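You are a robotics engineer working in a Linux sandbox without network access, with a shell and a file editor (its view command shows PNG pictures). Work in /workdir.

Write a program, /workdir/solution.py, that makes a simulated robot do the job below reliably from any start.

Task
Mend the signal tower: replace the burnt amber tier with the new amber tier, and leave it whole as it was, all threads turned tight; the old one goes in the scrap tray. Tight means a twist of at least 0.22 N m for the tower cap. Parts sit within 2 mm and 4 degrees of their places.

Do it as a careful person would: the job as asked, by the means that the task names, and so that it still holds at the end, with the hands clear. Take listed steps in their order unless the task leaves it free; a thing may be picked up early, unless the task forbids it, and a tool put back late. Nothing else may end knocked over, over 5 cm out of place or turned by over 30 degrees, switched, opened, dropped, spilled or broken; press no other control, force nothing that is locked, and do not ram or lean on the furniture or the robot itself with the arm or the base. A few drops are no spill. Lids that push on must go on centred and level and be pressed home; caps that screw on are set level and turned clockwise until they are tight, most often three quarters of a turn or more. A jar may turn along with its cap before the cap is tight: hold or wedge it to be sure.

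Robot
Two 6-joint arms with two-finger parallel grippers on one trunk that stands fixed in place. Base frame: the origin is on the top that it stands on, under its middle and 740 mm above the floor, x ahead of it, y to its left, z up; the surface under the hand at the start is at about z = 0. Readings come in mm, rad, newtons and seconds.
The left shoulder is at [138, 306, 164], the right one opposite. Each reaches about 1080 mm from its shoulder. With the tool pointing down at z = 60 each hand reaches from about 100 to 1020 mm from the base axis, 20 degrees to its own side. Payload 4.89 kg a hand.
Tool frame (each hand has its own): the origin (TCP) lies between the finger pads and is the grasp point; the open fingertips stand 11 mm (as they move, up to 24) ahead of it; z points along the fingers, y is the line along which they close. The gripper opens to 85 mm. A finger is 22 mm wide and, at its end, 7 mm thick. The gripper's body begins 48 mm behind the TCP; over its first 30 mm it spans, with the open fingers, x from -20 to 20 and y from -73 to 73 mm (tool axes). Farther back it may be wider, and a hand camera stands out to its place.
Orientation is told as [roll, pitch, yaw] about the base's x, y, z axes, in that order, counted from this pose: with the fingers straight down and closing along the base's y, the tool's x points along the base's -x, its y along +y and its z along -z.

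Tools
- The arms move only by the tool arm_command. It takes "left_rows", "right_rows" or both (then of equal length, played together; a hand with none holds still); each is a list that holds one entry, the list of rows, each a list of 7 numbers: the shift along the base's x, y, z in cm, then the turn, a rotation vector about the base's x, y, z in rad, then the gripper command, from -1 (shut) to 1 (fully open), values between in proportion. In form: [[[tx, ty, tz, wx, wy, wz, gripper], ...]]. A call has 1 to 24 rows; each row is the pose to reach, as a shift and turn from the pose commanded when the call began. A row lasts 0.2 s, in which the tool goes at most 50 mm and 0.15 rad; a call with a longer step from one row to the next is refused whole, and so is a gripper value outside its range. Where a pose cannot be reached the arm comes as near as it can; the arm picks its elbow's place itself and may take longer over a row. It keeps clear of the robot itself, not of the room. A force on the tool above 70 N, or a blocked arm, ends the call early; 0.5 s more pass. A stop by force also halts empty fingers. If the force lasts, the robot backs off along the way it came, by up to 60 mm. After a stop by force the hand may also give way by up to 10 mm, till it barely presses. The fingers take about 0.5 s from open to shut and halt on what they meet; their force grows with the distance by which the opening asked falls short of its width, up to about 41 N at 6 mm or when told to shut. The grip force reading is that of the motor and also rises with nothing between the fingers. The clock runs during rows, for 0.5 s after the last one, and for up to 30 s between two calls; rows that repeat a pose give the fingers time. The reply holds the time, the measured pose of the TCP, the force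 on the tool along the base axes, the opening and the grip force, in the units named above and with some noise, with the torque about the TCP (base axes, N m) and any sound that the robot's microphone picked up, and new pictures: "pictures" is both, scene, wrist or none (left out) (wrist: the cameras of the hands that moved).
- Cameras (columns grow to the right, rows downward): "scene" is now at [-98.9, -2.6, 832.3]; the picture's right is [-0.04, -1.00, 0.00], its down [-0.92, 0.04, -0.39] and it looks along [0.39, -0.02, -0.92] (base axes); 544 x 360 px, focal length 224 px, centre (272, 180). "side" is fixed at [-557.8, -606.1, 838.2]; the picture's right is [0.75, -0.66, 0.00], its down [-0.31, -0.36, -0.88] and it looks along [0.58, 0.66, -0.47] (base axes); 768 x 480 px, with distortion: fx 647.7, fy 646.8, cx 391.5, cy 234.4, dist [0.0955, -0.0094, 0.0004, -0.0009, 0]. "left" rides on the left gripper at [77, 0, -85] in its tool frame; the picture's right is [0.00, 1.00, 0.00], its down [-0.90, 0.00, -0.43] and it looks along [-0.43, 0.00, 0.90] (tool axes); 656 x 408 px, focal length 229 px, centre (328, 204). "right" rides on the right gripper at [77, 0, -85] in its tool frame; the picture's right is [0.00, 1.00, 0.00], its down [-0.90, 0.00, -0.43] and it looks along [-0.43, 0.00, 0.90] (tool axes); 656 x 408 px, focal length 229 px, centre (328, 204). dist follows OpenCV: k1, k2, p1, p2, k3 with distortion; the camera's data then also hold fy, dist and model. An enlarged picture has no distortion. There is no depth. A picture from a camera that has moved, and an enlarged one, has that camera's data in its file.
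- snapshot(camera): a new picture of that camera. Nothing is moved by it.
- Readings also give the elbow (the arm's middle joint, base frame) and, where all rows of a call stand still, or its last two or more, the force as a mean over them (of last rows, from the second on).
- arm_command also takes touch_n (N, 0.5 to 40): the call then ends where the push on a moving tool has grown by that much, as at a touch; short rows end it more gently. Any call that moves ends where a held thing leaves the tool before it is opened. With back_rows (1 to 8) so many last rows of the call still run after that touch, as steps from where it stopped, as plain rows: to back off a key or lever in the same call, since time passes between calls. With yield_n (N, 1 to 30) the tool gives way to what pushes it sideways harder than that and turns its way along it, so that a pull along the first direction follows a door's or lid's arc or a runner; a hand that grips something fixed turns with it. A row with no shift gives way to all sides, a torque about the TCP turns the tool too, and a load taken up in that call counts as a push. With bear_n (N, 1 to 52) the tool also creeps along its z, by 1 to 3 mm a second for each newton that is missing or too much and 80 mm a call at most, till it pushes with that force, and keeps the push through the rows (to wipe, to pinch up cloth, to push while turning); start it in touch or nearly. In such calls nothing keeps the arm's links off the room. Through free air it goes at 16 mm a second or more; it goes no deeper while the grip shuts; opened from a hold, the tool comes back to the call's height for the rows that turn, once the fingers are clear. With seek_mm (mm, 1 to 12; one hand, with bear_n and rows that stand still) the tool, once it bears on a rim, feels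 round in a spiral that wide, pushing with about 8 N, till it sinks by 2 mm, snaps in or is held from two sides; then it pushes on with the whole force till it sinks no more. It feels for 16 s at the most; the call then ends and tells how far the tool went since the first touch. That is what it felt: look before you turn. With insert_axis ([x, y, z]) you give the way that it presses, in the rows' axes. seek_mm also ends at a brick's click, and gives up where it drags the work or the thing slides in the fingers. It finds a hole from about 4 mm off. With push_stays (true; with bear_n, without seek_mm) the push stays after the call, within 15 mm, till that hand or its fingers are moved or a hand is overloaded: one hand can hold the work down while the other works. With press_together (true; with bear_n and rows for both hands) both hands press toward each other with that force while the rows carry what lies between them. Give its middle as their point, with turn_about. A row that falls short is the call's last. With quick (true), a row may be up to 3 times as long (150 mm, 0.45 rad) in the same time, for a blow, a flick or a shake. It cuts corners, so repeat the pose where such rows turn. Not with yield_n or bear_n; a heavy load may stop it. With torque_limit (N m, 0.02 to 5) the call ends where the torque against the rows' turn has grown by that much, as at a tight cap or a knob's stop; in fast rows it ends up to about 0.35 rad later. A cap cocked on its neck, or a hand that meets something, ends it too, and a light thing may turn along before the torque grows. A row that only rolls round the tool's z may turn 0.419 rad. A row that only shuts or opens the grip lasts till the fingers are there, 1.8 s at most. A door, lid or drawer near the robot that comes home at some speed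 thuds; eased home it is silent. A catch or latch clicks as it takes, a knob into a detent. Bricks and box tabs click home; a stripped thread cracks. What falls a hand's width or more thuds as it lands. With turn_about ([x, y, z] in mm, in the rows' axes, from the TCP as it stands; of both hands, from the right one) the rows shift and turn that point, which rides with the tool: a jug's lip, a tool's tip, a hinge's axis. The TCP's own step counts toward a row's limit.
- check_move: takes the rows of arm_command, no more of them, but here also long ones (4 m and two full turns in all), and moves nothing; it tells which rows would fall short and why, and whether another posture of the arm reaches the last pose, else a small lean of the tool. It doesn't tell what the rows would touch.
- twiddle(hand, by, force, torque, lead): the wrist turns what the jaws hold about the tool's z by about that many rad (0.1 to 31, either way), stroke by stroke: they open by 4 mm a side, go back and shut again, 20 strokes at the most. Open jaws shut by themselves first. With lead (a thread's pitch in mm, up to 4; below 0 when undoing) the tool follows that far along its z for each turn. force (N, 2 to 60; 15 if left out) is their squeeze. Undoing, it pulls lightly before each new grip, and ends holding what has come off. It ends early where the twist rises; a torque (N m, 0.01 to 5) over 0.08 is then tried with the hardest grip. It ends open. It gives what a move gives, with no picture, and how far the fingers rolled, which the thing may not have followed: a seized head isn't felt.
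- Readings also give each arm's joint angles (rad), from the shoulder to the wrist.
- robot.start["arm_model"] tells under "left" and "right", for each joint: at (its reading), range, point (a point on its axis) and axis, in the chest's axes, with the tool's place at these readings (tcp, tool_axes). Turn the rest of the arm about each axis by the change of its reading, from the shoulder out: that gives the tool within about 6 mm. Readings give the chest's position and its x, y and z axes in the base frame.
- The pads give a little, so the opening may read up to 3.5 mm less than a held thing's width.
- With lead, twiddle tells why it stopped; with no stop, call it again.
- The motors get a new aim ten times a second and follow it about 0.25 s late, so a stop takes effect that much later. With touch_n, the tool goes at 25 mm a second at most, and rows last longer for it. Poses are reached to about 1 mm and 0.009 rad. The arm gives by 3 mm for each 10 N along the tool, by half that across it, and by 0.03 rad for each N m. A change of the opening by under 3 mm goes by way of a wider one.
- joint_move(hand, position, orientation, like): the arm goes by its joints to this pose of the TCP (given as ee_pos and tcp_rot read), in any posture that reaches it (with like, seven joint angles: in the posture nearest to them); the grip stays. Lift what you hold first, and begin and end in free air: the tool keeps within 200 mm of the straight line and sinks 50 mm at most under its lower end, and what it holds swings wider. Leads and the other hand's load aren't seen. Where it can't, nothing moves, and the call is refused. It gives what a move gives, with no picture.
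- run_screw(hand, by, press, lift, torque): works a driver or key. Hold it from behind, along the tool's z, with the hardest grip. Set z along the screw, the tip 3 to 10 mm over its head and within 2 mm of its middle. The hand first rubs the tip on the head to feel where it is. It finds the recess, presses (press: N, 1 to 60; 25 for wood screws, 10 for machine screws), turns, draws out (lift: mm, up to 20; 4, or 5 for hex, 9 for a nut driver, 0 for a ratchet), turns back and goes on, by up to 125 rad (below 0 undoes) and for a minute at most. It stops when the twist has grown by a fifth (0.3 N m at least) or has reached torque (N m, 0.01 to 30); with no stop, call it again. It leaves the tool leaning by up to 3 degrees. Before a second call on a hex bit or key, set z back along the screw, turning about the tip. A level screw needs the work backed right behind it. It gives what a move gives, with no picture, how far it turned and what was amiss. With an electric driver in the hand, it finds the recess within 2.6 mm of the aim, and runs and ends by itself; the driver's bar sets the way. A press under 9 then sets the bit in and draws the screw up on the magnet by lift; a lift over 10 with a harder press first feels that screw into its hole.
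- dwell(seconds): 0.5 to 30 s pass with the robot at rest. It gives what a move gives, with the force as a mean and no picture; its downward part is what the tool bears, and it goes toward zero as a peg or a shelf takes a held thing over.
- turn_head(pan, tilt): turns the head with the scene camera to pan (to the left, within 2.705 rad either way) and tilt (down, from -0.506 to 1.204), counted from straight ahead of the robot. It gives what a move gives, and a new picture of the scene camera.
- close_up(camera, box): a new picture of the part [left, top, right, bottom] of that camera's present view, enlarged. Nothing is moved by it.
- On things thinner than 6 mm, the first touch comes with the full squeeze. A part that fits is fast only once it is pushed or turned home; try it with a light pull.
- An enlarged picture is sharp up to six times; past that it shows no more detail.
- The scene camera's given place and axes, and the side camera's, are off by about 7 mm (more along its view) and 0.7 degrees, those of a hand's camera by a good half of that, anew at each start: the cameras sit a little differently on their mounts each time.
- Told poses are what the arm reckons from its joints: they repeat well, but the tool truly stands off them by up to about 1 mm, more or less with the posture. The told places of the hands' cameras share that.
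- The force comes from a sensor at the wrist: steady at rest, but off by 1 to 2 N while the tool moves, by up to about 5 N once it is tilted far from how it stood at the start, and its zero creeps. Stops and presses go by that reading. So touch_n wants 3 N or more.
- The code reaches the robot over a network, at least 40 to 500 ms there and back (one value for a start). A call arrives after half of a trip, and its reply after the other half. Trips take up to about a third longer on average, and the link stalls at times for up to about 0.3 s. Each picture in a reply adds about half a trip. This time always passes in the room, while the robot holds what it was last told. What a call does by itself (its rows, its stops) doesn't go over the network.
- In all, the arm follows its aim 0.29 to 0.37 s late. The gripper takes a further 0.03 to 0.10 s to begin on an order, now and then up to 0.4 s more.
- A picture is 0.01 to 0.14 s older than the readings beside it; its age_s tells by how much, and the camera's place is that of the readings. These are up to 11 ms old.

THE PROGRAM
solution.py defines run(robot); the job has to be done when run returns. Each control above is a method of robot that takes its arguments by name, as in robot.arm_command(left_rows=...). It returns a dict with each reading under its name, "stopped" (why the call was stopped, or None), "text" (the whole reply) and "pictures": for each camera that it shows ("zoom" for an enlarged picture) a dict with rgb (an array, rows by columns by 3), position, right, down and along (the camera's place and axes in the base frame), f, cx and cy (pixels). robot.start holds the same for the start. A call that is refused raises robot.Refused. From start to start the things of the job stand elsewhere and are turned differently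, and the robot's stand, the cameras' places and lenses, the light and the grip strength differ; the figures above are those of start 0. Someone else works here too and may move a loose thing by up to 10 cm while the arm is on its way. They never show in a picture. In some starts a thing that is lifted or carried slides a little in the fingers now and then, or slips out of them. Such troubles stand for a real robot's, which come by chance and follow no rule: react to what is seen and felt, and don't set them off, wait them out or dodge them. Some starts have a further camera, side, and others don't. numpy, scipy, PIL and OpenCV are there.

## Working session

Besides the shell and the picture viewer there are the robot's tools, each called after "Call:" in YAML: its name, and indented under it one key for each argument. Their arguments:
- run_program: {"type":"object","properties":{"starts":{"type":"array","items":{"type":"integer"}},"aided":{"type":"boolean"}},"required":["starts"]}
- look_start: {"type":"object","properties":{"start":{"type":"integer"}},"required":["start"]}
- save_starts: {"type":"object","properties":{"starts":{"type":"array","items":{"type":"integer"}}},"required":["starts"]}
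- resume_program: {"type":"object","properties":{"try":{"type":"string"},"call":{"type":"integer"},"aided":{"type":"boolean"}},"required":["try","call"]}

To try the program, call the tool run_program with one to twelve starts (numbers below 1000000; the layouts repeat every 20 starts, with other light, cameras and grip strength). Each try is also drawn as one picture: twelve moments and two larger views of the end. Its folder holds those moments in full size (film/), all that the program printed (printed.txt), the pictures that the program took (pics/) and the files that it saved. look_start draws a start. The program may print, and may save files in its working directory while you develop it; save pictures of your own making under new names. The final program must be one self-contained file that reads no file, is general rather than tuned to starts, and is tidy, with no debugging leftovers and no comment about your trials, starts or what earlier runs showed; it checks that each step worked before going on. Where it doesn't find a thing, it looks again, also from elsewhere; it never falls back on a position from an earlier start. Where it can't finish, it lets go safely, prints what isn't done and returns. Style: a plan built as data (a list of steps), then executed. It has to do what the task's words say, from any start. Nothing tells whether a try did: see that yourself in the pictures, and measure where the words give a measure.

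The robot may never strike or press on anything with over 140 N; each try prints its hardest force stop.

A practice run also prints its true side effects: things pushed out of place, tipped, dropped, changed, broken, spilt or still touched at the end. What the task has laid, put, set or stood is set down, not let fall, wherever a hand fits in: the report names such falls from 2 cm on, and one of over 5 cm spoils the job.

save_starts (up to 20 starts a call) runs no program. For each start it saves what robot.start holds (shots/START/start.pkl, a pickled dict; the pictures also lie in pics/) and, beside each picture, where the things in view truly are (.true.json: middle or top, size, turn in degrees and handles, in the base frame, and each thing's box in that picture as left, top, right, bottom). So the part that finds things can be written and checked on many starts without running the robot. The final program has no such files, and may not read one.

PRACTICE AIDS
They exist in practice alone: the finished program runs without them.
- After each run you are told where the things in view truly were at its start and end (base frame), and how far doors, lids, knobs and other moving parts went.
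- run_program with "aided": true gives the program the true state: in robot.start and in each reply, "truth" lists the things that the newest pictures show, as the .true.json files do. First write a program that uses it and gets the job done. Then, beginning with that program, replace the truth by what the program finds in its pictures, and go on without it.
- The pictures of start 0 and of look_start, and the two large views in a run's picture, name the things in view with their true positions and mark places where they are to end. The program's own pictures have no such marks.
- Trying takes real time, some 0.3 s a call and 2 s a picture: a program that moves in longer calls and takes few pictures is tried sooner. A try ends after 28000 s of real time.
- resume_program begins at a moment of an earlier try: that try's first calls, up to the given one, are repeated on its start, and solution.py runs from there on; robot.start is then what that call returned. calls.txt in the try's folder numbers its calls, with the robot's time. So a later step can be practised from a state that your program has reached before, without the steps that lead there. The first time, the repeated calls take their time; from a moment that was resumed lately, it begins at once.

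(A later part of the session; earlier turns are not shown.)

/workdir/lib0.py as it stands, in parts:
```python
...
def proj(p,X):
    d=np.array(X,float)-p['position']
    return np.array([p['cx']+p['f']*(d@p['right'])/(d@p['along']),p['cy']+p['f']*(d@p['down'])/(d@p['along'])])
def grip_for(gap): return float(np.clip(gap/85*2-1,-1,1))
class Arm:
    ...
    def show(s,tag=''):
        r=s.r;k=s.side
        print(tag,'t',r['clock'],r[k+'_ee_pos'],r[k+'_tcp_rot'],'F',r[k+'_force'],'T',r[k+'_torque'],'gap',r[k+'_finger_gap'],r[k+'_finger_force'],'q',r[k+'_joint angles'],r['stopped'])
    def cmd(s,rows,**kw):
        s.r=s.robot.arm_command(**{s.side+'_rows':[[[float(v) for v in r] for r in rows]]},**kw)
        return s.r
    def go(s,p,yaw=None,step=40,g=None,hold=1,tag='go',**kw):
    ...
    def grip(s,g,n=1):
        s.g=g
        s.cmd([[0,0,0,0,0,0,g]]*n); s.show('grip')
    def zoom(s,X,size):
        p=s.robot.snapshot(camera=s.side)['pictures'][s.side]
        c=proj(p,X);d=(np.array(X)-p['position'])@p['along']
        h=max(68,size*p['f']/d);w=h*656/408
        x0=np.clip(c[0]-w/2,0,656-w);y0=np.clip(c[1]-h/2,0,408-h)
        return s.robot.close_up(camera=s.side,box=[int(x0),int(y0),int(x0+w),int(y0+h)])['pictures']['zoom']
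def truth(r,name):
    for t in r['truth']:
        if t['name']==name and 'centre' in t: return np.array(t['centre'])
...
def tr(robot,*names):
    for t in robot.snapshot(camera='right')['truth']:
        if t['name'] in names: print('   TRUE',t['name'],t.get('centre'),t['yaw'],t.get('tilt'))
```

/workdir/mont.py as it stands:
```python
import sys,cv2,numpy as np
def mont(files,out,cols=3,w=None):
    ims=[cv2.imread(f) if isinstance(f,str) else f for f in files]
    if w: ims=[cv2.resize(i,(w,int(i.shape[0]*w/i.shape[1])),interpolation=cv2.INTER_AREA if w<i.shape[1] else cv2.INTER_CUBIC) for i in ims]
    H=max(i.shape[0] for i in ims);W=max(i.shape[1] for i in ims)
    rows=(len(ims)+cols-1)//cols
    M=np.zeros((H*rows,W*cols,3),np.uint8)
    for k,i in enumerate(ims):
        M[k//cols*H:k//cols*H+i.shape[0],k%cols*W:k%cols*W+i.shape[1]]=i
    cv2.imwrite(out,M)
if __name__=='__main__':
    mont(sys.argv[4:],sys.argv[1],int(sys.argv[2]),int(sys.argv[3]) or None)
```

View /workdir/v/a.png

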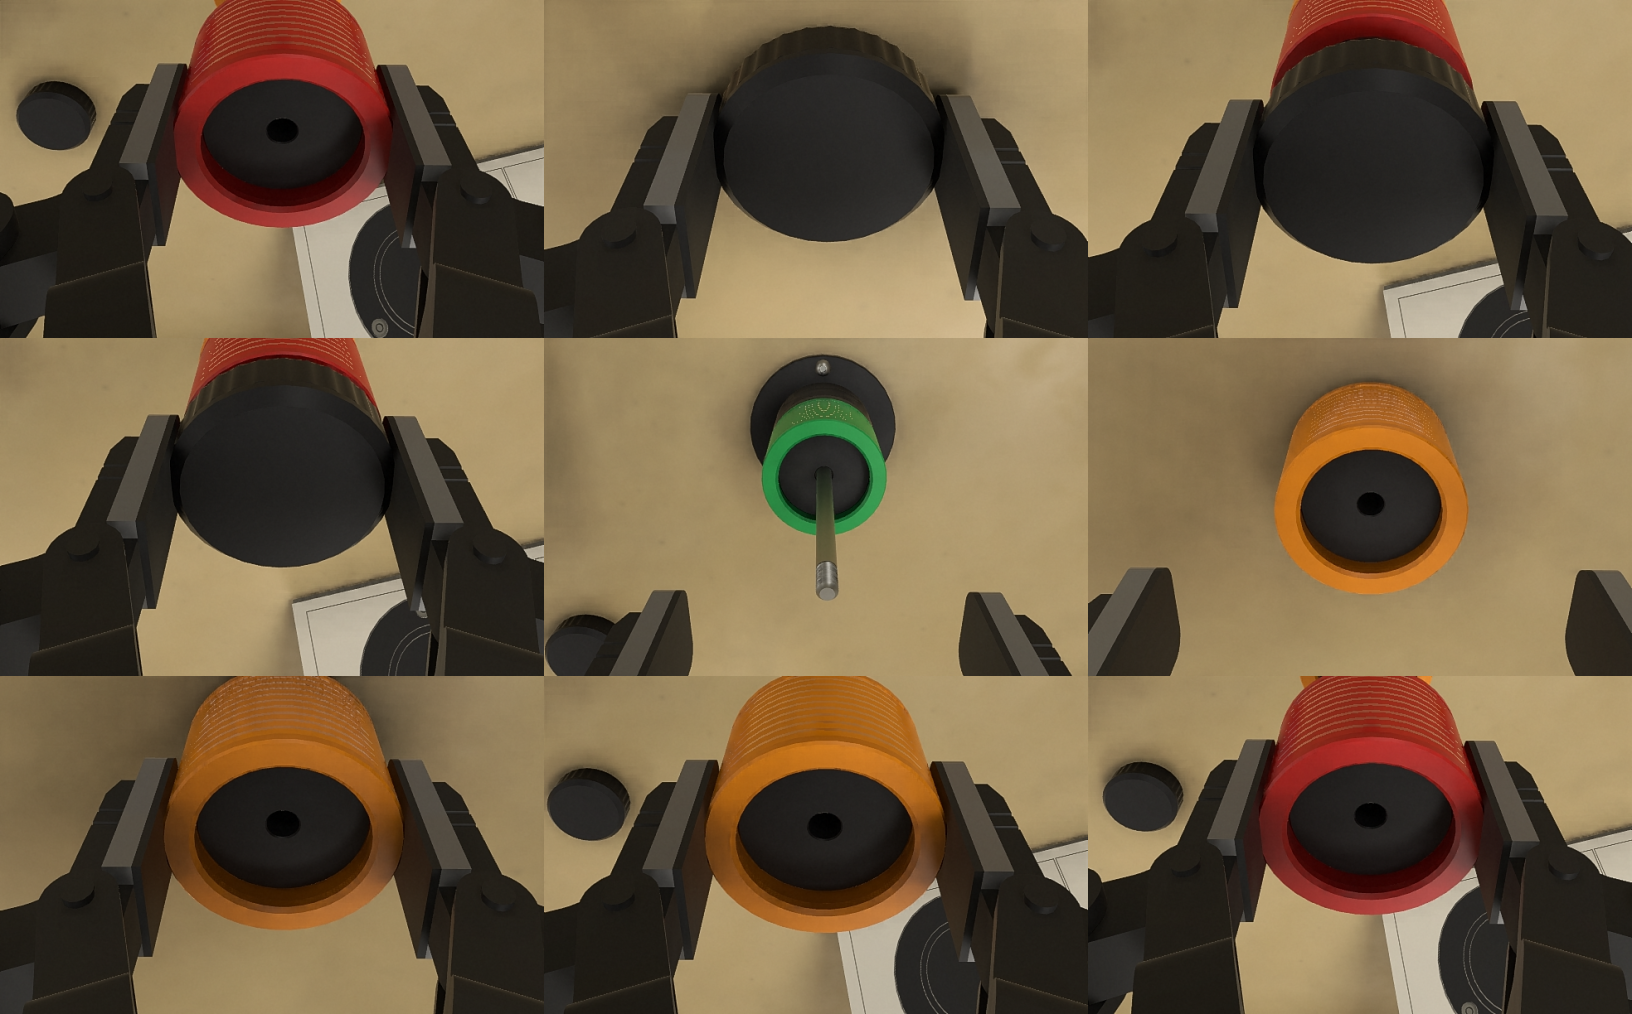

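```bash
cd /workdir; cat lib0.py > solution.py; cat >> solution.py <<'E'
def run(robot):
    A=Arm(robot,'right')
    A.r=robot.dwell(seconds=0.5)
    A.g=grip_for(70)
    A.go([275,0,170],1.5)
    A.grip(-1,3)
    for i in range(22):
        A.cmd([[0,0,0,0,0,-0.03,-1],[0,0,0,0,0,-0.06,-1],[0,0,0,0,0,-0.06,-1]])
        print(i,A.r['right_tcp_rot'][2],A.r['right_torque'],A.r['right_force'],A.r['stopped'],[l for l in A.r['text'].split('\n') if 'sound' in l or 'heard' in l])
        if i%3==0: tr(robot,'tower cap','red tier')
E
```

```text
(no output)
```

Call:
resume_program:
  try: "runs/007_start1"
  call: 155
  aided: true

```text
start 1: the program ran to its end; ended at 524 s after 33 calls; force stops 0; side effects: st cap is still touched; picture: runs/008_start1/film.png
truly, at the start (base frame, mm): green tier middle [275.0, 0.0, 55.0], turned -90.0 degrees; new amber tier middle [248.0, 193.0, 21.0], turned 41.0 degrees; red tier middle [275.0, 0.0, 127.0], turned -90.0 degrees; tower cap middle [275.0, 0.0, 156.0], turned -90.0 degrees; burnt amber tier middle [275.0, 0.0, 91.0], turned -90.0 degrees; scrap tray top [280.0, -250.0, 4.0], turned -90.0 degrees; leaflet middle [531.0, 243.0, 133.0], turned -71.0 degrees
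truly, at the end (base frame, mm): green tier middle [275.0, 0.0, 55.0], turned -90.0 degrees; new amber tier middle [275.0, 0.0, 91.0], turned 36.0 degrees; red tier middle [275.0, 0.0, 127.0], turned -90.0 degrees; tower cap middle [275.0, 0.0, 156.0], turned -124.0 degrees; burnt amber tier middle [280.0, -251.0, 25.0], turned -90.0 degrees; scrap tray top [280.0, -250.0, 4.0], turned -90.0 degrees; scrap tray middle [280.0, -250.0, 18.0], turned -90.0 degrees; leaflet middle [531.0, 243.0, 133.0], turned -71.0 degrees
go t 472.2 [275.3, -0.0, 170.1] [0.003, 0.002, 1.499] F [-0.2, -0.2, 0.3] T [0.02, -0.02, -0.02] gap 69.9 0.1 q [0.808, 0.007, 0.0, 2.03, 2.035, 1.569, -0.691] None
grip t 474.4 [275.1, -0.0, 170.4] [0.0, 0.0, 1.501] F [0.4, 0.4, 0.2] T [-0.05, -0.43, 0.08] gap 49.6 25.0 q [0.81, 0.005, 0.0, 2.032, 2.039, 1.571, -0.691] None
0 1.457 [-0.06, -0.16, 0.51] [1.3, 1.1, 0.2] None []
   TRUE red tier [275.0, 0.0, 127.0] -90.0 0
   TRUE tower cap [275.0, 0.0, 156.0] -120.0 0
1 1.394 [0.09, 0.29, 0.47] [1.2, -0.3, 0.3] None []
2 1.334 [-0.05, -0.32, 0.37] [0.7, 0.8, 0.2] None []
3 1.271 [0.02, 0.0, 0.43] [-0.5, -0.1, 0.9] None []
   TRUE red tier [275.0, 0.0, 127.0] -90.0 0
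   TRUE tower cap [275.0, 0.0, 156.0] -120.0 0
4 1.209 [0.17, 0.35, 0.28] [1.0, -1.3, 0.3] None []
5 1.157 [-0.07, -0.36, 0.41] [0.4, 0.0, 0.0] None []
6 1.084 [0.13, 0.34, -0.15] [1.4, -1.1, -0.2] None []
   TRUE red tier [275.0, 0.0, 127.0] -90.0 0
   TRUE tower cap [275.0, 0.0, 156.0] -120.0 0
7 1.044 [0.09, 0.08, 0.76] [1.2, -0.5, 0.0] None []
8 0.983 [0.12, 0.1, 0.59] [0.7, -0.1, 0.1] None []
9 0.922 [0.09, -0.01, 0.63] [0.5, -0.2, -0.2] None []
   TRUE red tier [275.0, 0.0, 127.0] -90.0 0
   TRUE tower cap [275.0, 0.0, 156.0] -121.0 0
10 0.857 [0.35, 0.36, 0.3] [1.1, -1.6, 0.1] None []
11 0.796 [0.17, 0.1, 0.52] [0.0, -0.7, 0.2] None []
12 0.724 [-0.34, -0.24, 0.15] [0.2, 0.3, 0.1] None []
   TRUE red tier [275.0, 0.0, 127.0] -90.0 0
   TRUE tower cap [275.0, 0.0, 156.0] -121.0 0
13 0.675 [-0.22, -0.18, 0.32] [0.3, -0.4, 1.2] None []
14 0.614 [0.15, 0.15, 0.22] [0.4, -1.2, 1.0] None []
15 0.55 [-0.21, -0.12, 0.25] [0.1, -0.1, 0.7] None []
   TRUE red tier [275.0, 0.0, 127.0] -90.0 0
   TRUE tower cap [275.0, 0.0, 156.0] -121.0 0
16 0.494 [0.39, 0.24, 0.39] [0.3, -0.7, 0.1] None []
17 0.445 [-0.44, -0.1, 0.65] [0.6, -0.2, 1.0] None []
18 0.387 [-0.43, -0.12, 0.79] [0.9, 1.3, 0.3] None []
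   TRUE red tier [275.0, 0.0, 127.0] -90.0 0
   TRUE tower cap [275.0, 0.0, 156.0] -123.0 0
19 0.314 [0.39, 0.08, 0.45] [1.1, -2.0, 0.2] None []
20 0.258 [0.23, -0.02, 0.5] [0.0, -0.7, 0.5] None []
21 0.196 [0.01, -0.03, 0.49] [0.7, 0.4, 0.4] None []
   TRUE red tier [275.0, 0.0, 127.0] -90.0 0
   TRUE tower cap [275.0, 0.0, 156.0] -124.0 0
```

```bash
cd /workdir; cat runs/008_start1/printed.txt | sed 's/ q \[.*//' | head -32
```

```text
go t 472.2 [275.3, -0.0, 170.1] [0.003, 0.002, 1.499] F [-0.2, -0.2, 0.3] T [0.02, -0.02, -0.02] gap 69.9 0.1
grip t 474.4 [275.1, -0.0, 170.4] [0.0, 0.0, 1.501] F [0.4, 0.4, 0.2] T [-0.05, -0.43, 0.08] gap 49.6 25.0
0 1.457 [-0.06, -0.16, 0.51] [1.3, 1.1, 0.2] None []
   TRUE red tier [275.0, 0.0, 127.0] -90.0 0
   TRUE tower cap [275.0, 0.0, 156.0] -120.0 0
1 1.394 [0.09, 0.29, 0.47] [1.2, -0.3, 0.3] None []
2 1.334 [-0.05, -0.32, 0.37] [0.7, 0.8, 0.2] None []
3 1.271 [0.02, 0.0, 0.43] [-0.5, -0.1, 0.9] None []
   TRUE red tier [275.0, 0.0, 127.0] -90.0 0
   TRUE tower cap [275.0, 0.0, 156.0] -120.0 0
4 1.209 [0.17, 0.35, 0.28] [1.0, -1.3, 0.3] None []
5 1.157 [-0.07, -0.36, 0.41] [0.4, 0.0, 0.0] None []
6 1.084 [0.13, 0.34, -0.15] [1.4, -1.1, -0.2] None []
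   TRUE red tier [275.0, 0.0, 127.0] -90.0 0
   TRUE tower cap [275.0, 0.0, 156.0] -120.0 0
7 1.044 [0.09, 0.08, 0.76] [1.2, -0.5, 0.0] None []
8 0.983 [0.12, 0.1, 0.59] [0.7, -0.1, 0.1] None []
9 0.922 [0.09, -0.01, 0.63] [0.5, -0.2, -0.2] None []
   TRUE red tier [275.0, 0.0, 127.0] -90.0 0
   TRUE tower cap [275.0, 0.0, 156.0] -121.0 0
10 0.857 [0.35, 0.36, 0.3] [1.1, -1.6, 0.1] None []
11 0.796 [0.17, 0.1, 0.52] [0.0, -0.7, 0.2] None []
12 0.724 [-0.34, -0.24, 0.15] [0.2, 0.3, 0.1] None []
   TRUE red tier [275.0, 0.0, 127.0] -90.0 0
   TRUE tower cap [275.0, 0.0, 156.0] -121.0 0
13 0.675 [-0.22, -0.18, 0.32] [0.3, -0.4, 1.2] None []
14 0.614 [0.15, 0.15, 0.22] [0.4, -1.2, 1.0] None []
15 0.55 [-0.21, -0.12, 0.25] [0.1, -0.1, 0.7] None []
   TRUE red tier [275.0, 0.0, 127.0] -90.0 0
   TRUE tower cap [275.0, 0.0, 156.0] -121.0 0
16 0.494 [0.39, 0.24, 0.39] [0.3, -0.7, 0.1] None []
17 0.445 [-0.44, -0.1, 0.65] [0.6, -0.2, 1.0] None []
```

```bash
cd /workdir; cat > geo.py <<'E'
import numpy as np, cv2, json, glob
from scipy.spatial.transform import Rotation as Rot
from scipy.optimize import least_squares
from scipy.ndimage import map_coordinates
def load(f):
    p=json.load(open(f[:-4]+'.json'))
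    for k in ('position','right','down','along'): p[k]=np.array(p[k])
    p['rgb']=cv2.imread(f)[:,:,::-1].copy(); return p
def cam(p,d=np.zeros(6)):
    R=np.array([p['right'],p['down'],p['along']]).T
    R=Rot.from_matrix(R).as_matrix()
    return p['position']+R@d[:3], R@Rot.from_rotvec(d[3:]).as_matrix()
def proj(p,X,d=np.zeros(6)):
    o,R=cam(p,d); q=(X-o)@R
    return q[:,:2]/q[:,2:]*p['f']+[p['cx']-.5,p['cy']-.5]
a=np.linspace(0,2*np.pi,120,endpoint=False);U=np.c_[np.cos(a),np.sin(a)]
a=np.linspace(0,2*np.pi,360,endpoint=False);V=np.c_[np.cos(a),np.sin(a)]
def rings(c,prof): return np.vstack([np.c_[c[:2]+U*r,np.full(len(U),c[2]+z)] for r,z in prof])
def gap(pts,m): return (pts@V.T-(m@V.T).max(0)).max(1)
def edges(rgb,mask):
    cs,_=cv2.findContours(mask.astype(np.uint8),cv2.RETR_LIST,cv2.CHAIN_APPROX_NONE)
    P=np.vstack([c[:,0] for c in cs if len(c)>60]).astype(float)[::2]
    h,w=mask.shape
    P=P[(P[:,0]>4)&(P[:,0]<w-5)&(P[:,1]>4)&(P[:,1]<h-5)]
    b=cv2.GaussianBlur(mask.astype(np.float32),(0,0),2)
    g=np.dstack([cv2.Sobel(b,-1,1,0),cv2.Sobel(b,-1,0,1)])[P[:,1].astype(int),P[:,0].astype(int)]
    n=-g/np.maximum(1e-6,np.linalg.norm(g,axis=1))[:,None]
    t=np.arange(-3,4.1,.5);S=P[:,None]+t[None,:,None]*n[:,None]
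    im=cv2.GaussianBlur(rgb.astype(np.float32),(0,0),.8)
    prof=cv2.remap(im,S[...,0].astype(np.float32),S[...,1].astype(np.float32),cv2.INTER_LINEAR)
    dd=np.linalg.norm(np.diff(prof,axis=1),axis=2)
    wgt=np.maximum(0,dd-.6*dd.max(1,keepdims=True))+1e-9
    tt=(wgt*(t[1:]-.25)).sum(1)/wgt.sum(1)
    return P+tt[:,None]*n
def sat(rgb):
    f=cv2.GaussianBlur(rgb.astype(np.float32),(0,0),1)+3
    return np.log(f[...,0]/f[...,1]),np.log(f[...,1]/f[...,2]),f.max(2)
if __name__=='__main__':
    Z=lambda r:sorted(glob.glob(f'runs/{r}_start1/pics/*zoom.png'))
    obs=[]
    for f in Z('003')[:5]:
        p=load(f);rg,gb,v=sat(p['rgb']);obs.append((p,'cap',np.array([275,0,148.]),edges(p['rgb'],(v<95)&(rg<.5))))
    z5=Z('005');z4=Z('004')
    for f in [z4[1],z5[0],z5[1]]:
        p=load(f);rg,gb,v=sat(p['rgb']);obs.append((p,'tier',np.array([275,0,106.]),edges(p['rgb'],(rg>.8))))
    for f in [z5[4],z5[5]]:
        p=load(f);rg,gb,v=sat(p['rgb']);obs.append((p,'tier',np.array([275,0,70.]),edges(p['rgb'],(gb>.85)&(rg>.3))))
    p=load(Z('006')[1]);rg,gb,v=sat(p['rgb']);obs.append((p,'tier',np.array([248,193,0.]),edges(p['rgb'],(gb>.85)&(rg>.3))))
    names='capR capTopR capCh capBotR R topR ch Rin zin Rfl zfl zb'.split()
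    x0=np.r_[np.zeros(8),25,22,2.5,24.8,24,23.5,.5,17.3,40.5,17.3,35,6]
    def res(x,each=False):
        d=x[:6];g=dict(zip(names,x[8:]));out=[]
        for p,k,c,P in obs:
            c=c+[x[6],x[7],0]
            if k=='cap':
                r=gap(P,proj(p,rings(c,[(g['capBotR'],0),(g['capR'],16-g['capCh']),(g['capTopR'],16)]),d))
            else:
                r1=gap(P,proj(p,rings(c,[(g['R'],g['zb']),(g['R'],42-g['ch']),(g['topR'],42)]),d))
                r2=np.maximum(gap(P,proj(p,rings(c,[(g['Rin'],g['zin'])]),d)),gap(P,proj(p,rings(c,[(g['Rfl'],g['zfl'])]),d)))
                r=np.where(abs(r1)<abs(r2),r1,r2)
            out.append(r)
        if each: return out
        return np.concatenate(out+[(x[8:]-x0[8:])*.3,x[6:8]*.3])
    x=x0.copy()
    for s in (10,3,1,.5):
        x=least_squares(res,x,loss='cauchy',f_scale=s,x_scale=np.r_[1,1,1,.01,.01,.01,np.ones(14)],max_nfev=15).x
    print(np.round(x[:8],4),dict(zip(names,np.round(x[8:],2).tolist())))
    ims=[]
    for (p,k,c,P),r in zip(obs,res(x,True)):
        ok=abs(r)<1.5;print(k,ok.sum(),len(r),r[ok].mean().round(2),r[ok].std().round(2))
        im=p['rgb'][:,:,::-1].copy()
        for q,e in zip(P,r): cv2.circle(im,tuple(np.round(q).astype(int).tolist()),1,(0,255,0) if abs(e)<.7 else (255,0,0) if e<0 else (255,0,255),-1)
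        ims.append(im)
    from mont import mont
    mont(ims,'v/a.png',3,500)
E
time python3 geo.py
```

```text
[0. 0. 0. 0. 0. 0. 0. 0.] {'capR': 25.0, 'capTopR': 22.0, 'capCh': 2.5, 'capBotR': 24.8, 'R': 24.0, 'topR': 23.5, 'ch': 0.5, 'Rin': 17.3, 'zin': 40.5, 'Rfl': 17.3, 'zfl': 35.0, 'zb': 6.0}
cap 28 611 0.1 0.89
cap 28 711 -0.22 0.88
cap 19 909 0.07 0.65
cap 20 735 0.09 0.8
cap 25 1079 -0.05 0.85
tier 35 650 -0.04 0.86
tier 57 960 -0.03 0.83
tier 37 1555 -0.2 0.89
tier 43 622 -0.23 0.86
tier 25 666 -0.18 0.87
tier 54 1016 -0.19 0.84
real	0m3.581s
user	0m5.751s
sys	0m0.582s
```

View /workdir/v/a.png

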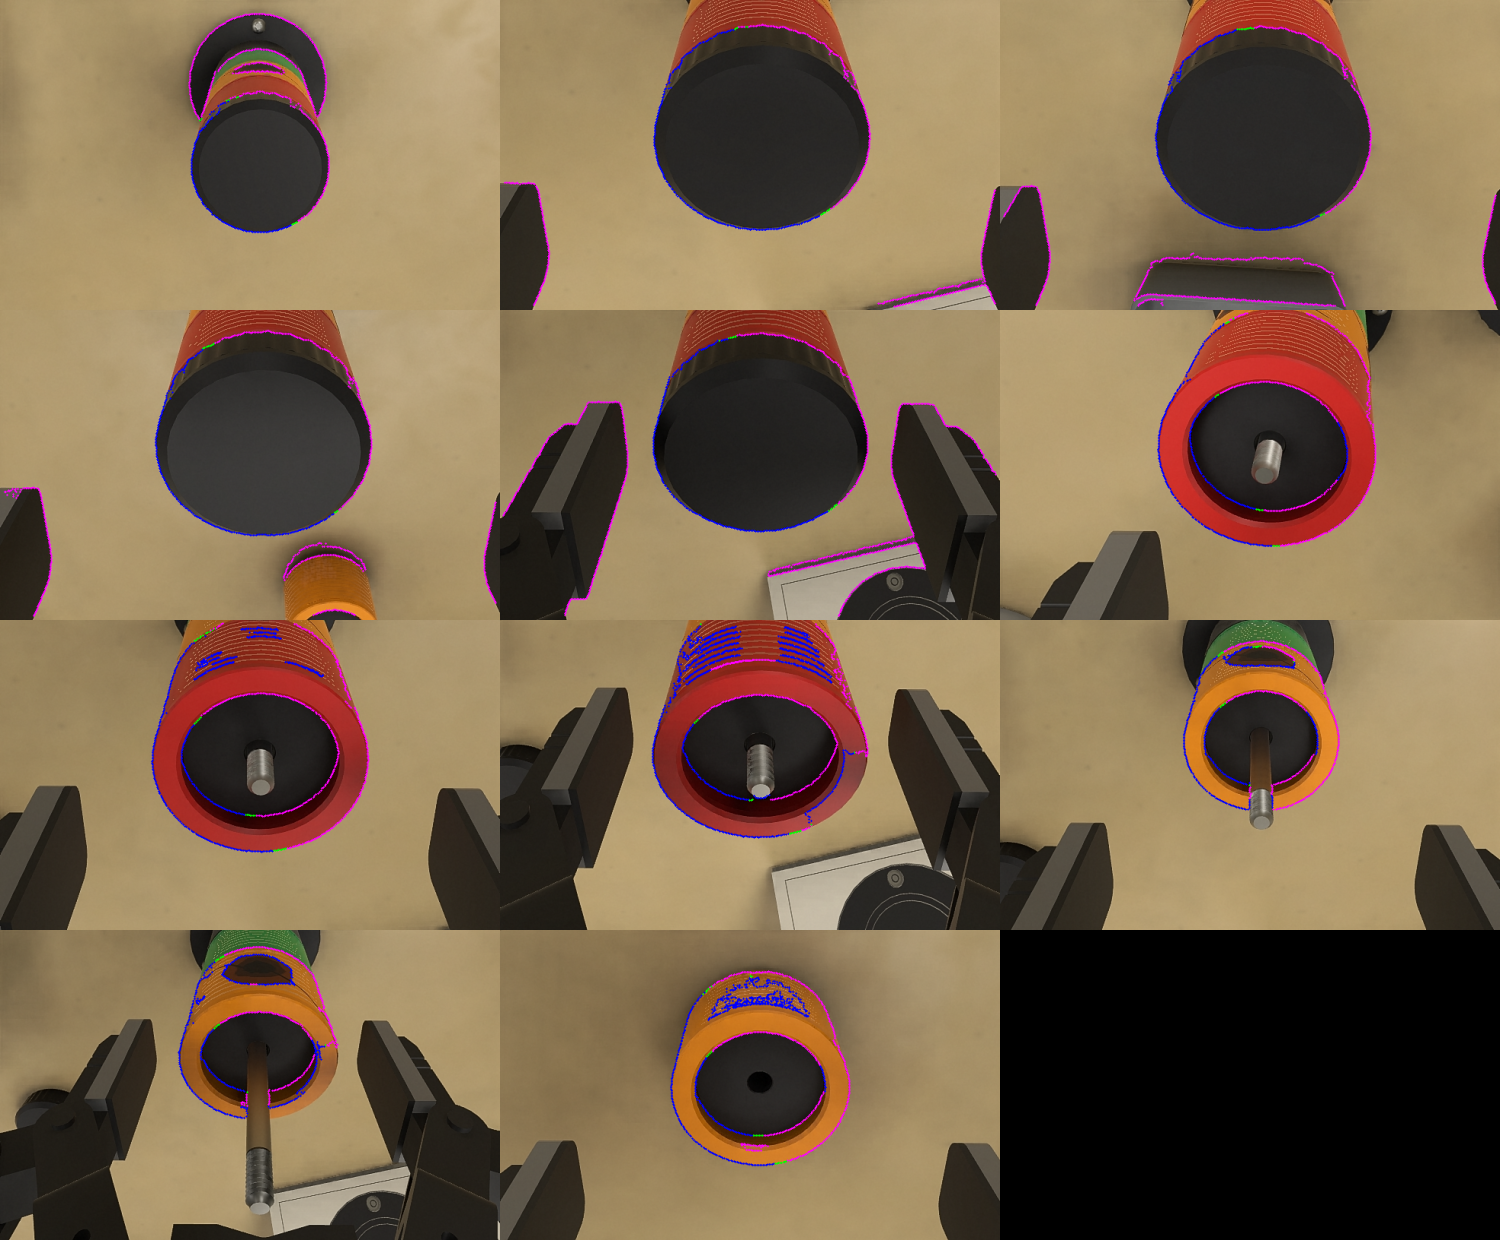

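```bash
cd /workdir; python3 - <<'E'
s=open('geo.py').read()
s=s.replace("if __name__=='__main__':","""def irls(res,x0,sig,scales,eps=None):
    x=x0.copy();sig=np.array(sig,float)
    for s in scales:
        r=res(x);J=np.array([(res(x+e*1e-2)-r)/1e-2 for e in np.diag(sig)]).T
        w=1/(1+(r/s)**2)**2/s**2*.05
        x=x+sig*np.linalg.solve((J.T*w)@J+np.eye(len(x)),-(J.T*w)@r-(x-x0)/sig)
    return x
if __name__=='__main__':""")
s=s.replace("return np.concatenate(out+[(x[8:]-x0[8:])*.3,x[6:8]*.3])","return np.concatenate(out)")
s=s.replace("""    for s in (10,3,1,.5):
        x=least_squares(res,x,loss='cauchy',f_scale=s,x_scale=np.r_[1,1,1,.01,.01,.01,np.ones(14)],max_nfev=15).x
""","""    x=irls(res,x0,[3,3,3,.007,.007,.007,.5,.5,.2,1,1,.5,.2,.5,.5,1,1,1,1,.3],[30,20,12,8,5,3,2,2,1.5,1.5,1.5,1.5])
""")
s=s.replace("mont(ims,'v/a.png',3,500)","mont(ims,'v/a.png',4,400)")
open('geo.py','w').write(s)
E
time python3 geo.py
```

```text
[-2.2727e+00  5.8380e-01 -2.4160e-01 -3.1000e-03 -3.6000e-03 -8.0000e-04
  3.5400e-02 -4.8030e-01] {'capR': 24.84, 'capTopR': 21.63, 'capCh': 3.39, 'capBotR': 24.48, 'R': 24.61, 'topR': 23.5, 'ch': 0.42, 'Rin': 18.28, 'zin': 40.7, 'Rfl': 18.79, 'zfl': 34.84, 'zb': 5.98}
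cap 221 611 0.17 0.41
cap 283 711 0.22 0.88
cap 337 909 -0.14 0.64
cap 326 735 -0.08 0.62
cap 360 1079 -0.24 0.67
tier 588 650 0.47 0.44
tier 550 960 0.09 0.67
tier 460 1555 -0.15 0.53
tier 200 622 -0.12 0.9
tier 341 666 -0.23 0.78
tier 541 1016 0.17 0.54
real	0m4.466s
user	0m7.365s
sys	0m1.088s
```

View /workdir/v/a.png

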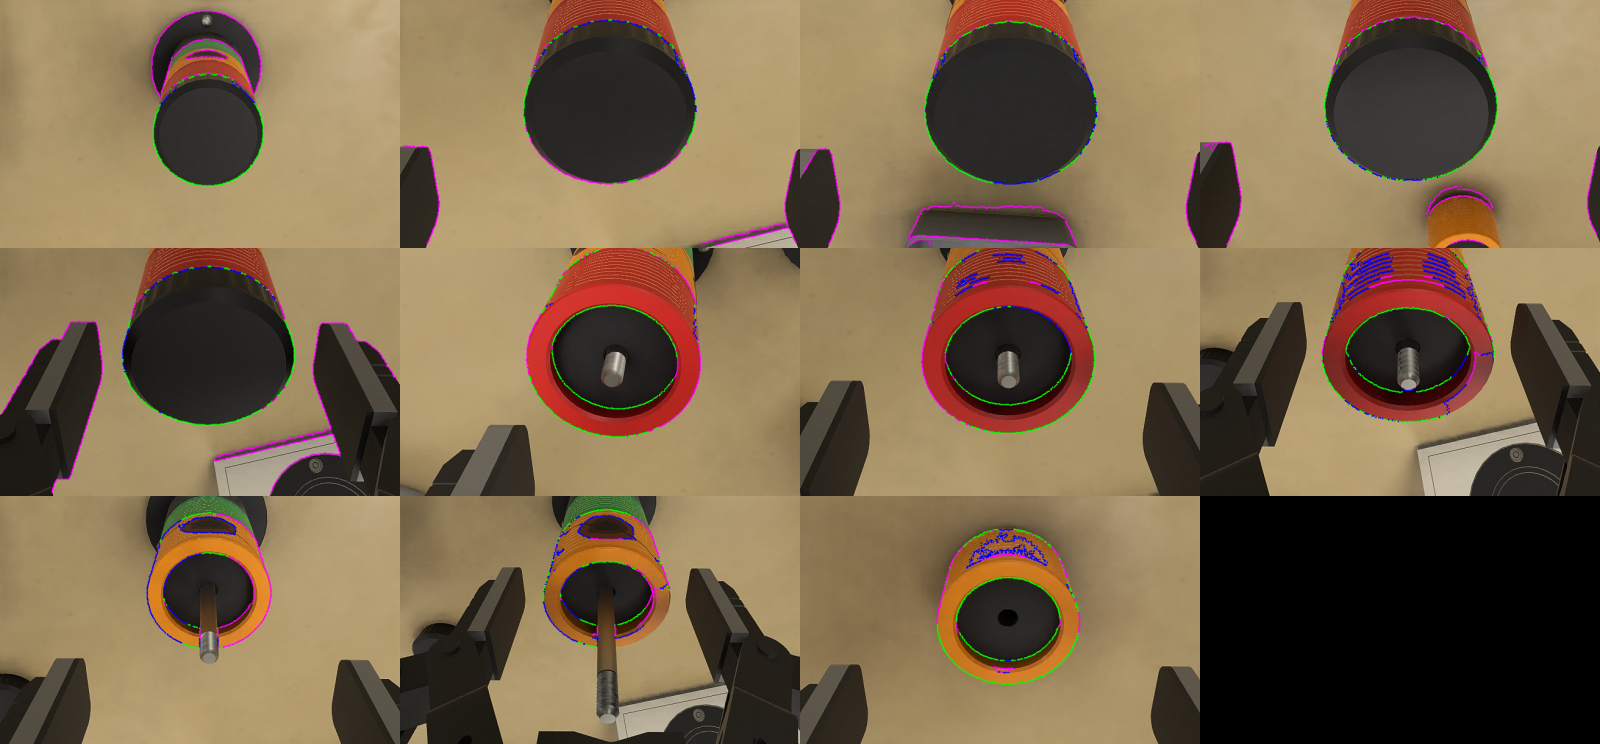

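```bash
cd /workdir; python3 - <<'E'
s=open('lib0.py').read()
s+='''
def gol(A,p,yaw,lean,step=40,tag='gol',**kw):
    for it in range(5):
        p0=A.p;y0=A.yaw;l0=A.r['right_tcp_rot'][1];R=A.rot
        d=np.array(p,float)-p0
        n=int(max(1,np.ceil(np.linalg.norm(d)/step),np.ceil(np.hypot(yaw-y0,lean-l0)/0.12)))
        m=min(n,23)
        rows=[list(d*k/n/10)+list((Rot.from_euler('xyz',[0,l0+(lean-l0)*k/n,y0+(yaw-y0)*k/n])*R.inv()).as_rotvec())+[A.g] for k in range(1,m+1)]
        A.cmd(rows+rows[-1:],**kw)
        if m==n or A.r['stopped']: break
    A.show(tag)
def quarter(A,c,yaw,h0,h1,name):
    a=max(2,24.5-h0);b=max(25.5-h1,.6*a)
    u=np.array([np.cos(yaw),np.sin(yaw),0]);up=np.array([0,0,1.])
    c0=np.array([c[0],c[1],h0]);c1=np.array([c[0],c[1],h1])
    A.g=grip_for(78)
    gol(A,c0+b*u+(a+70)*up,yaw,.96)
    gol(A,c0+b*u+a*up,yaw,.96,step=15)
    A.grip(-1,3)
    gol(A,c0+b*u+(a+30)*up,yaw,.96,step=15)
    gol(A,c1-a*u+(b+30)*up,yaw,.96-np.pi/2)
    tr(A.robot,name)
    gol(A,c1-a*u+(b+5)*up,yaw,.96-np.pi/2,step=15)
    gol(A,c1-a*u+(b-5)*up,yaw,.96-np.pi/2,step=1,touch_n=3)
    A.robot.snapshot(camera='scene')
    A.grip(grip_for(78),3)
    gol(A,A.p+[0,0,70],yaw,.96-np.pi/2)
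    gol(A,[c[0],c[1],120],yaw,0)
    tr(A.robot,name)
    A.zoom(c1,100)
'''
open('lib0.py','w').write(s)
E
cat lib0.py > solution.py; cat >> solution.py <<'E'
def run(robot):
    A=Arm(robot,'right')
    A.r=robot.dwell(seconds=0.5)
    A.g=grip_for(80)
    A.go([275,0,230],0)
    A.go([420,-280,130],0)
    def where(name): return truth(robot.snapshot(camera='right'),name)
    for name,hs in (('red tier',[21,24.5,21,24.5,21]),('tower cap',[8,25,8,25,8])):
        if name=='tower cap': A.go([420,-150,130],0)
        for i in range(4):
            c=where(name)
            quarter(A,c,0.1,hs[i],hs[i+1],name)
            if i==0:
                A.go([c[0],c[1],120],2.5);A.zoom(c,100)
                A.go([c[0],c[1],120],1.6);A.zoom(c,100)
                A.go([c[0],c[1],120],0.1)
E
```

```text
(no output)
```

Call:
resume_program:
  try: "runs/005_start1"
  call: 89
  aided: true

```text
start 1: the program ran to its end; ended at 555 s after 158 calls; force stops 0; side effects: none; picture: runs/009_start1/film.png
truly, at the start (base frame, mm): green tier middle [275.0, 0.0, 55.0], turned -90.0 degrees; new amber tier middle [248.0, 193.0, 21.0], turned 41.0 degrees; red tier middle [275.0, 0.0, 127.0], turned -90.0 degrees; tower cap middle [275.0, 0.0, 156.0], turned -90.0 degrees; burnt amber tier middle [275.0, 0.0, 91.0], turned -90.0 degrees; scrap tray top [280.0, -250.0, 4.0], turned -90.0 degrees; leaflet middle [531.0, 243.0, 133.0], turned -71.0 degrees
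truly, at the end (base frame, mm): green tier middle [275.0, 0.0, 55.0], turned -90.0 degrees; new amber tier middle [248.0, 193.0, 21.0], turned 41.0 degrees; red tier middle [463.0, -318.0, 25.0], turned -85.0 degrees; tower cap middle [420.0, -150.0, 8.0], turned -90.0 degrees; burnt amber tier middle [280.0, -251.0, 25.0], turned -90.0 degrees; scrap tray top [280.0, -250.0, 4.0], turned -90.0 degrees; scrap tray middle [280.0, -250.0, 18.0], turned -90.0 degrees; leaflet middle [531.0, 243.0, 133.0], turned -71.0 degrees
s far along as the tool got
grip t 518.4 [404.0, -151.8, 35.6] [-0.007, -0.606, 0.103] F [-0.4, 2.2, -0.3] T [-0.28, -0.06, -0.17] gap 78.9 0.1 q [0.471, 0.335, 0.0, 2.611, 3.517, 1.784, 0.307] None
gol t 520.2 [403.0, -152.0, 105.8] [0.002, -0.614, 0.098] F [-0.5, 2.1, -0.7] T [-0.26, -0.11, -0.17] gap 78.9 0.0 q [0.469, 0.044, 0.0, 2.576, 3.203, 1.778, 0.309] None
gol t 522.9 [420.8, -150.0, 120.2] [0.002, 0.001, 0.098] F [-0.3, -0.3, -0.1] T [0.03, -0.05, -0.01] gap 78.9 0.1 q [0.34, 0.024, 0.0, 2.162, 2.187, 1.569, 0.241] None
   TRUE tower cap [420.0, -150.0, 25.0] -85.0 90
gol t 529.1 [437.3, -148.6, 96.8] [0.005, 0.958, 0.107] F [-0.1, 0.4, 0.6] T [0.0, -0.08, 0.03] gap 78.9 0.1 q [0.26, 0.586, 0.0, 1.522, 1.155, 1.44, 0.089] None
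gol t 531.7 [437.6, -147.7, 26.6] [-0.011, 0.961, 0.093] F [0.1, 0.3, 0.4] T [0.0, -0.04, 0.03] gap 78.9 0.1 q [0.264, 0.684, 0.0, 1.566, 1.295, 1.443, 0.098] None
grip t 533.9 [437.5, -147.7, 26.7] [-0.013, 0.961, 0.093] F [0.4, 0.3, 0.6] T [0.02, -0.02, 0.0] gap 49.6 24.9 q [0.264, 0.684, 0.0, 1.566, 1.295, 1.443, 0.098] None
gol t 535.9 [437.1, -149.1, 57.2] [0.004, 0.96, 0.098] F [0.0, 0.5, 0.0] T [-0.02, -0.05, 0.04] gap 49.6 25.2 q [0.257, 0.637, 0.0, 1.555, 1.237, 1.436, 0.093] None
gol t 540.1 [418.5, -149.7, 55.5] [-0.005, -0.614, 0.106] F [-0.5, 1.9, -0.5] T [-0.25, -0.08, -0.15] gap 49.6 24.7 q [0.456, 0.269, 0.0, 2.578, 3.431, 1.775, 0.29] None
   TRUE tower cap [420.0, -150.0, 37.0] -90.0 1
gol t 542.7 [417.9, -150.4, 29.9] [0.007, -0.605, 0.1] F [-1.2, 1.9, -0.3] T [-0.26, -0.15, -0.15] gap 49.6 25.0 q [0.447, 0.372, 0.0, 2.587, 3.538, 1.759, 0.288] None
gol t 545.2 [418.1, -150.2, 26.4] [-0.007, -0.609, 0.1] F [-0.6, 2.0, 0.9] T [-0.27, -0.01, -0.15] gap 49.6 24.9 q [0.457, 0.391, 0.0, 2.583, 3.552, 1.78, 0.298] stopped in row 7 (right hand): the force on the tool changed by as much as was asked; the commanded pose now lies on the row's line, as far along as the tool got
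grip t 548.1 [418.1, -150.2, 26.4] [-0.007, -0.609, 0.098] F [-0.7, 1.9, 0.0] T [-0.24, -0.08, -0.14] gap 78.3 0.0 q [0.457, 0.393, 0.0, 2.583, 3.552, 1.78, 0.298] None
gol t 550.0 [417.4, -149.9, 96.7] [0.004, -0.609, 0.101] F [-0.8, 1.5, -0.7] T [-0.2, -0.15, -0.13] gap 78.3 0.2 q [0.452, 0.099, 0.0, 2.555, 3.238, 1.765, 0.291] None
gol t 552.6 [420.1, -150.3, 119.7] [0.0, -0.005, 0.1] F [0.0, 0.1, -0.1] T [-0.01, -0.01, 0.0] gap 78.3 0.0 q [0.342, 0.021, 0.0, 2.169, 2.196, 1.573, 0.243] None
   TRUE tower cap [420.0, -150.0, 8.0] -90.0 0
```

```bash
cd /workdir; cat runs/009_start1/printed.txt | sed 's/ T \[[^]]*\]//; s/ q \[[^]]*\]//' | cut -c1-150 | grep -E "TRUE|stopped|grip"; python3 mont.py v/a.png 4 400 runs/009_start1/pics/*zoom*.png $(ls runs/009_start1/pics/*scene.png | head -3)
```

```text
grip t 273.3 [421.7, -279.8, 24.3] [0.005, 0.96, 0.105] F [-0.4, 1.1, 0.8] gap 48.7 24.6 None
   TRUE red tier [420.0, -281.0, 54.0] -85.0 85
grip t 294.1 [416.6, -281.2, 56.2] [0.003, -0.531, 0.098] F [-0.7, 1.9, -0.3] gap 78.0 0.0 None
   TRUE red tier [411.0, -273.0, 25.0] -58.0 90
grip t 324.3 [415.5, -272.7, 26.5] [0.002, 0.962, 0.097] F [-0.3, 0.7, 1.0] gap 60.3 24.8 None
   TRUE red tier [410.0, -272.0, 51.0] -66.0 154
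grip t 345.8 [409.2, -273.7, 54.6] [-0.005, -0.522, 0.103] F [-0.6, 1.7, -0.1] gap 78.0 0.1 None
   TRUE red tier [397.0, -285.0, 21.0] -62.0 180
grip t 361.2 [399.7, -284.4, 24.2] [-0.002, 0.96, 0.098] F [0.2, 0.6, 1.3] gap 49.3 25.1 None
   TRUE red tier [424.0, -282.0, 42.0] -66.0 128
grip t 382.7 [394.6, -285.3, 56.6] [0.0, -0.448, 0.1] F [-0.4, 1.2, 0.0] gap 78.3 0.0 None
   TRUE red tier [455.0, -282.0, 21.0] -75.0 180
grip t 397.6 [459.5, -281.8, 26.9] [0.004, 0.962, 0.097] F [0.1, 0.6, 1.0] gap 49.6 24.5 None
   TRUE red tier [459.0, -282.0, 51.0] -84.0 90
gol t 408.1 [453.3, -282.0, 29.6] [0.004, -0.609, 0.096] F [-1.0, 1.7, 0.1] gap 49.6 24.4 stopped in row 4 (right hand): the force on the tool changed
grip t 410.9 [453.3, -281.8, 29.4] [0.004, -0.609, 0.096] F [-1.0, 1.6, -0.1] gap 78.3 0.0 None
   TRUE red tier [463.0, -318.0, 25.0] -85.0 90
grip t 429.0 [429.4, -149.4, 24.6] [-0.01, 0.962, 0.096] F [0.4, 0.4, 1.1] gap 49.6 24.9 None
   TRUE tower cap [420.0, -150.0, 55.0] -84.0 90
gol t 440.5 [403.7, -151.8, 35.2] [0.007, -0.613, 0.098] F [-0.8, 1.9, 0.4] gap 49.6 24.5 stopped in row 8 (right hand): the force on the tool changed
grip t 443.2 [403.7, -151.7, 35.2] [0.007, -0.613, 0.089] F [-0.5, 1.6, 0.0] gap 78.9 0.2 None
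   TRUE tower cap [420.0, -150.0, 25.0] -84.0 90
grip t 473.8 [437.2, -149.0, 27.3] [0.005, 0.962, 0.101] F [-0.1, 0.2, 0.9] gap 49.6 24.7 None
   TRUE tower cap [420.0, -150.0, 37.0] -78.0 178
gol t 485.1 [418.0, -150.3, 26.9] [0.005, -0.616, 0.103] F [-0.2, 1.8, 0.3] gap 49.3 24.0 stopped in row 6 (right hand): the force on the tool changed
grip t 487.9 [418.0, -150.3, 26.8] [0.005, -0.616, 0.103] F [-0.7, 1.9, 0.1] gap 78.3 0.0 None
   TRUE tower cap [420.0, -150.0, 8.0] -78.0 180
grip t 503.9 [430.0, -149.5, 24.3] [0.003, 0.958, 0.103] F [0.5, 0.7, 1.0] gap 49.6 24.8 None
   TRUE tower cap [420.0, -149.0, 54.0] -85.0 90
gol t 515.4 [404.0, -151.8, 35.5] [-0.008, -0.614, 0.103] F [0.1, 1.7, 0.7] gap 49.6 24.6 stopped in row 8 (right hand): the force on the tool changed
grip t 518.4 [404.0, -151.8, 35.6] [-0.007, -0.606, 0.103] F [-0.4, 2.2, -0.3] gap 78.9 0.1 None
   TRUE tower cap [420.0, -150.0, 25.0] -85.0 90
grip t 533.9 [437.5, -147.7, 26.7] [-0.013, 0.961, 0.093] F [0.4, 0.3, 0.6] gap 49.6 24.9 None
   TRUE tower cap [420.0, -150.0, 37.0] -90.0 1
gol t 545.2 [418.1, -150.2, 26.4] [-0.007, -0.609, 0.1] F [-0.6, 2.0, 0.9] gap 49.6 24.9 stopped in row 7 (right hand): the force on the tool changed 
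grip t 548.1 [418.1, -150.2, 26.4] [-0.007, -0.609, 0.098] F [-0.7, 1.9, 0.0] gap 78.3 0.0 None
   TRUE tower cap [420.0, -150.0, 8.0] -90.0 0
```

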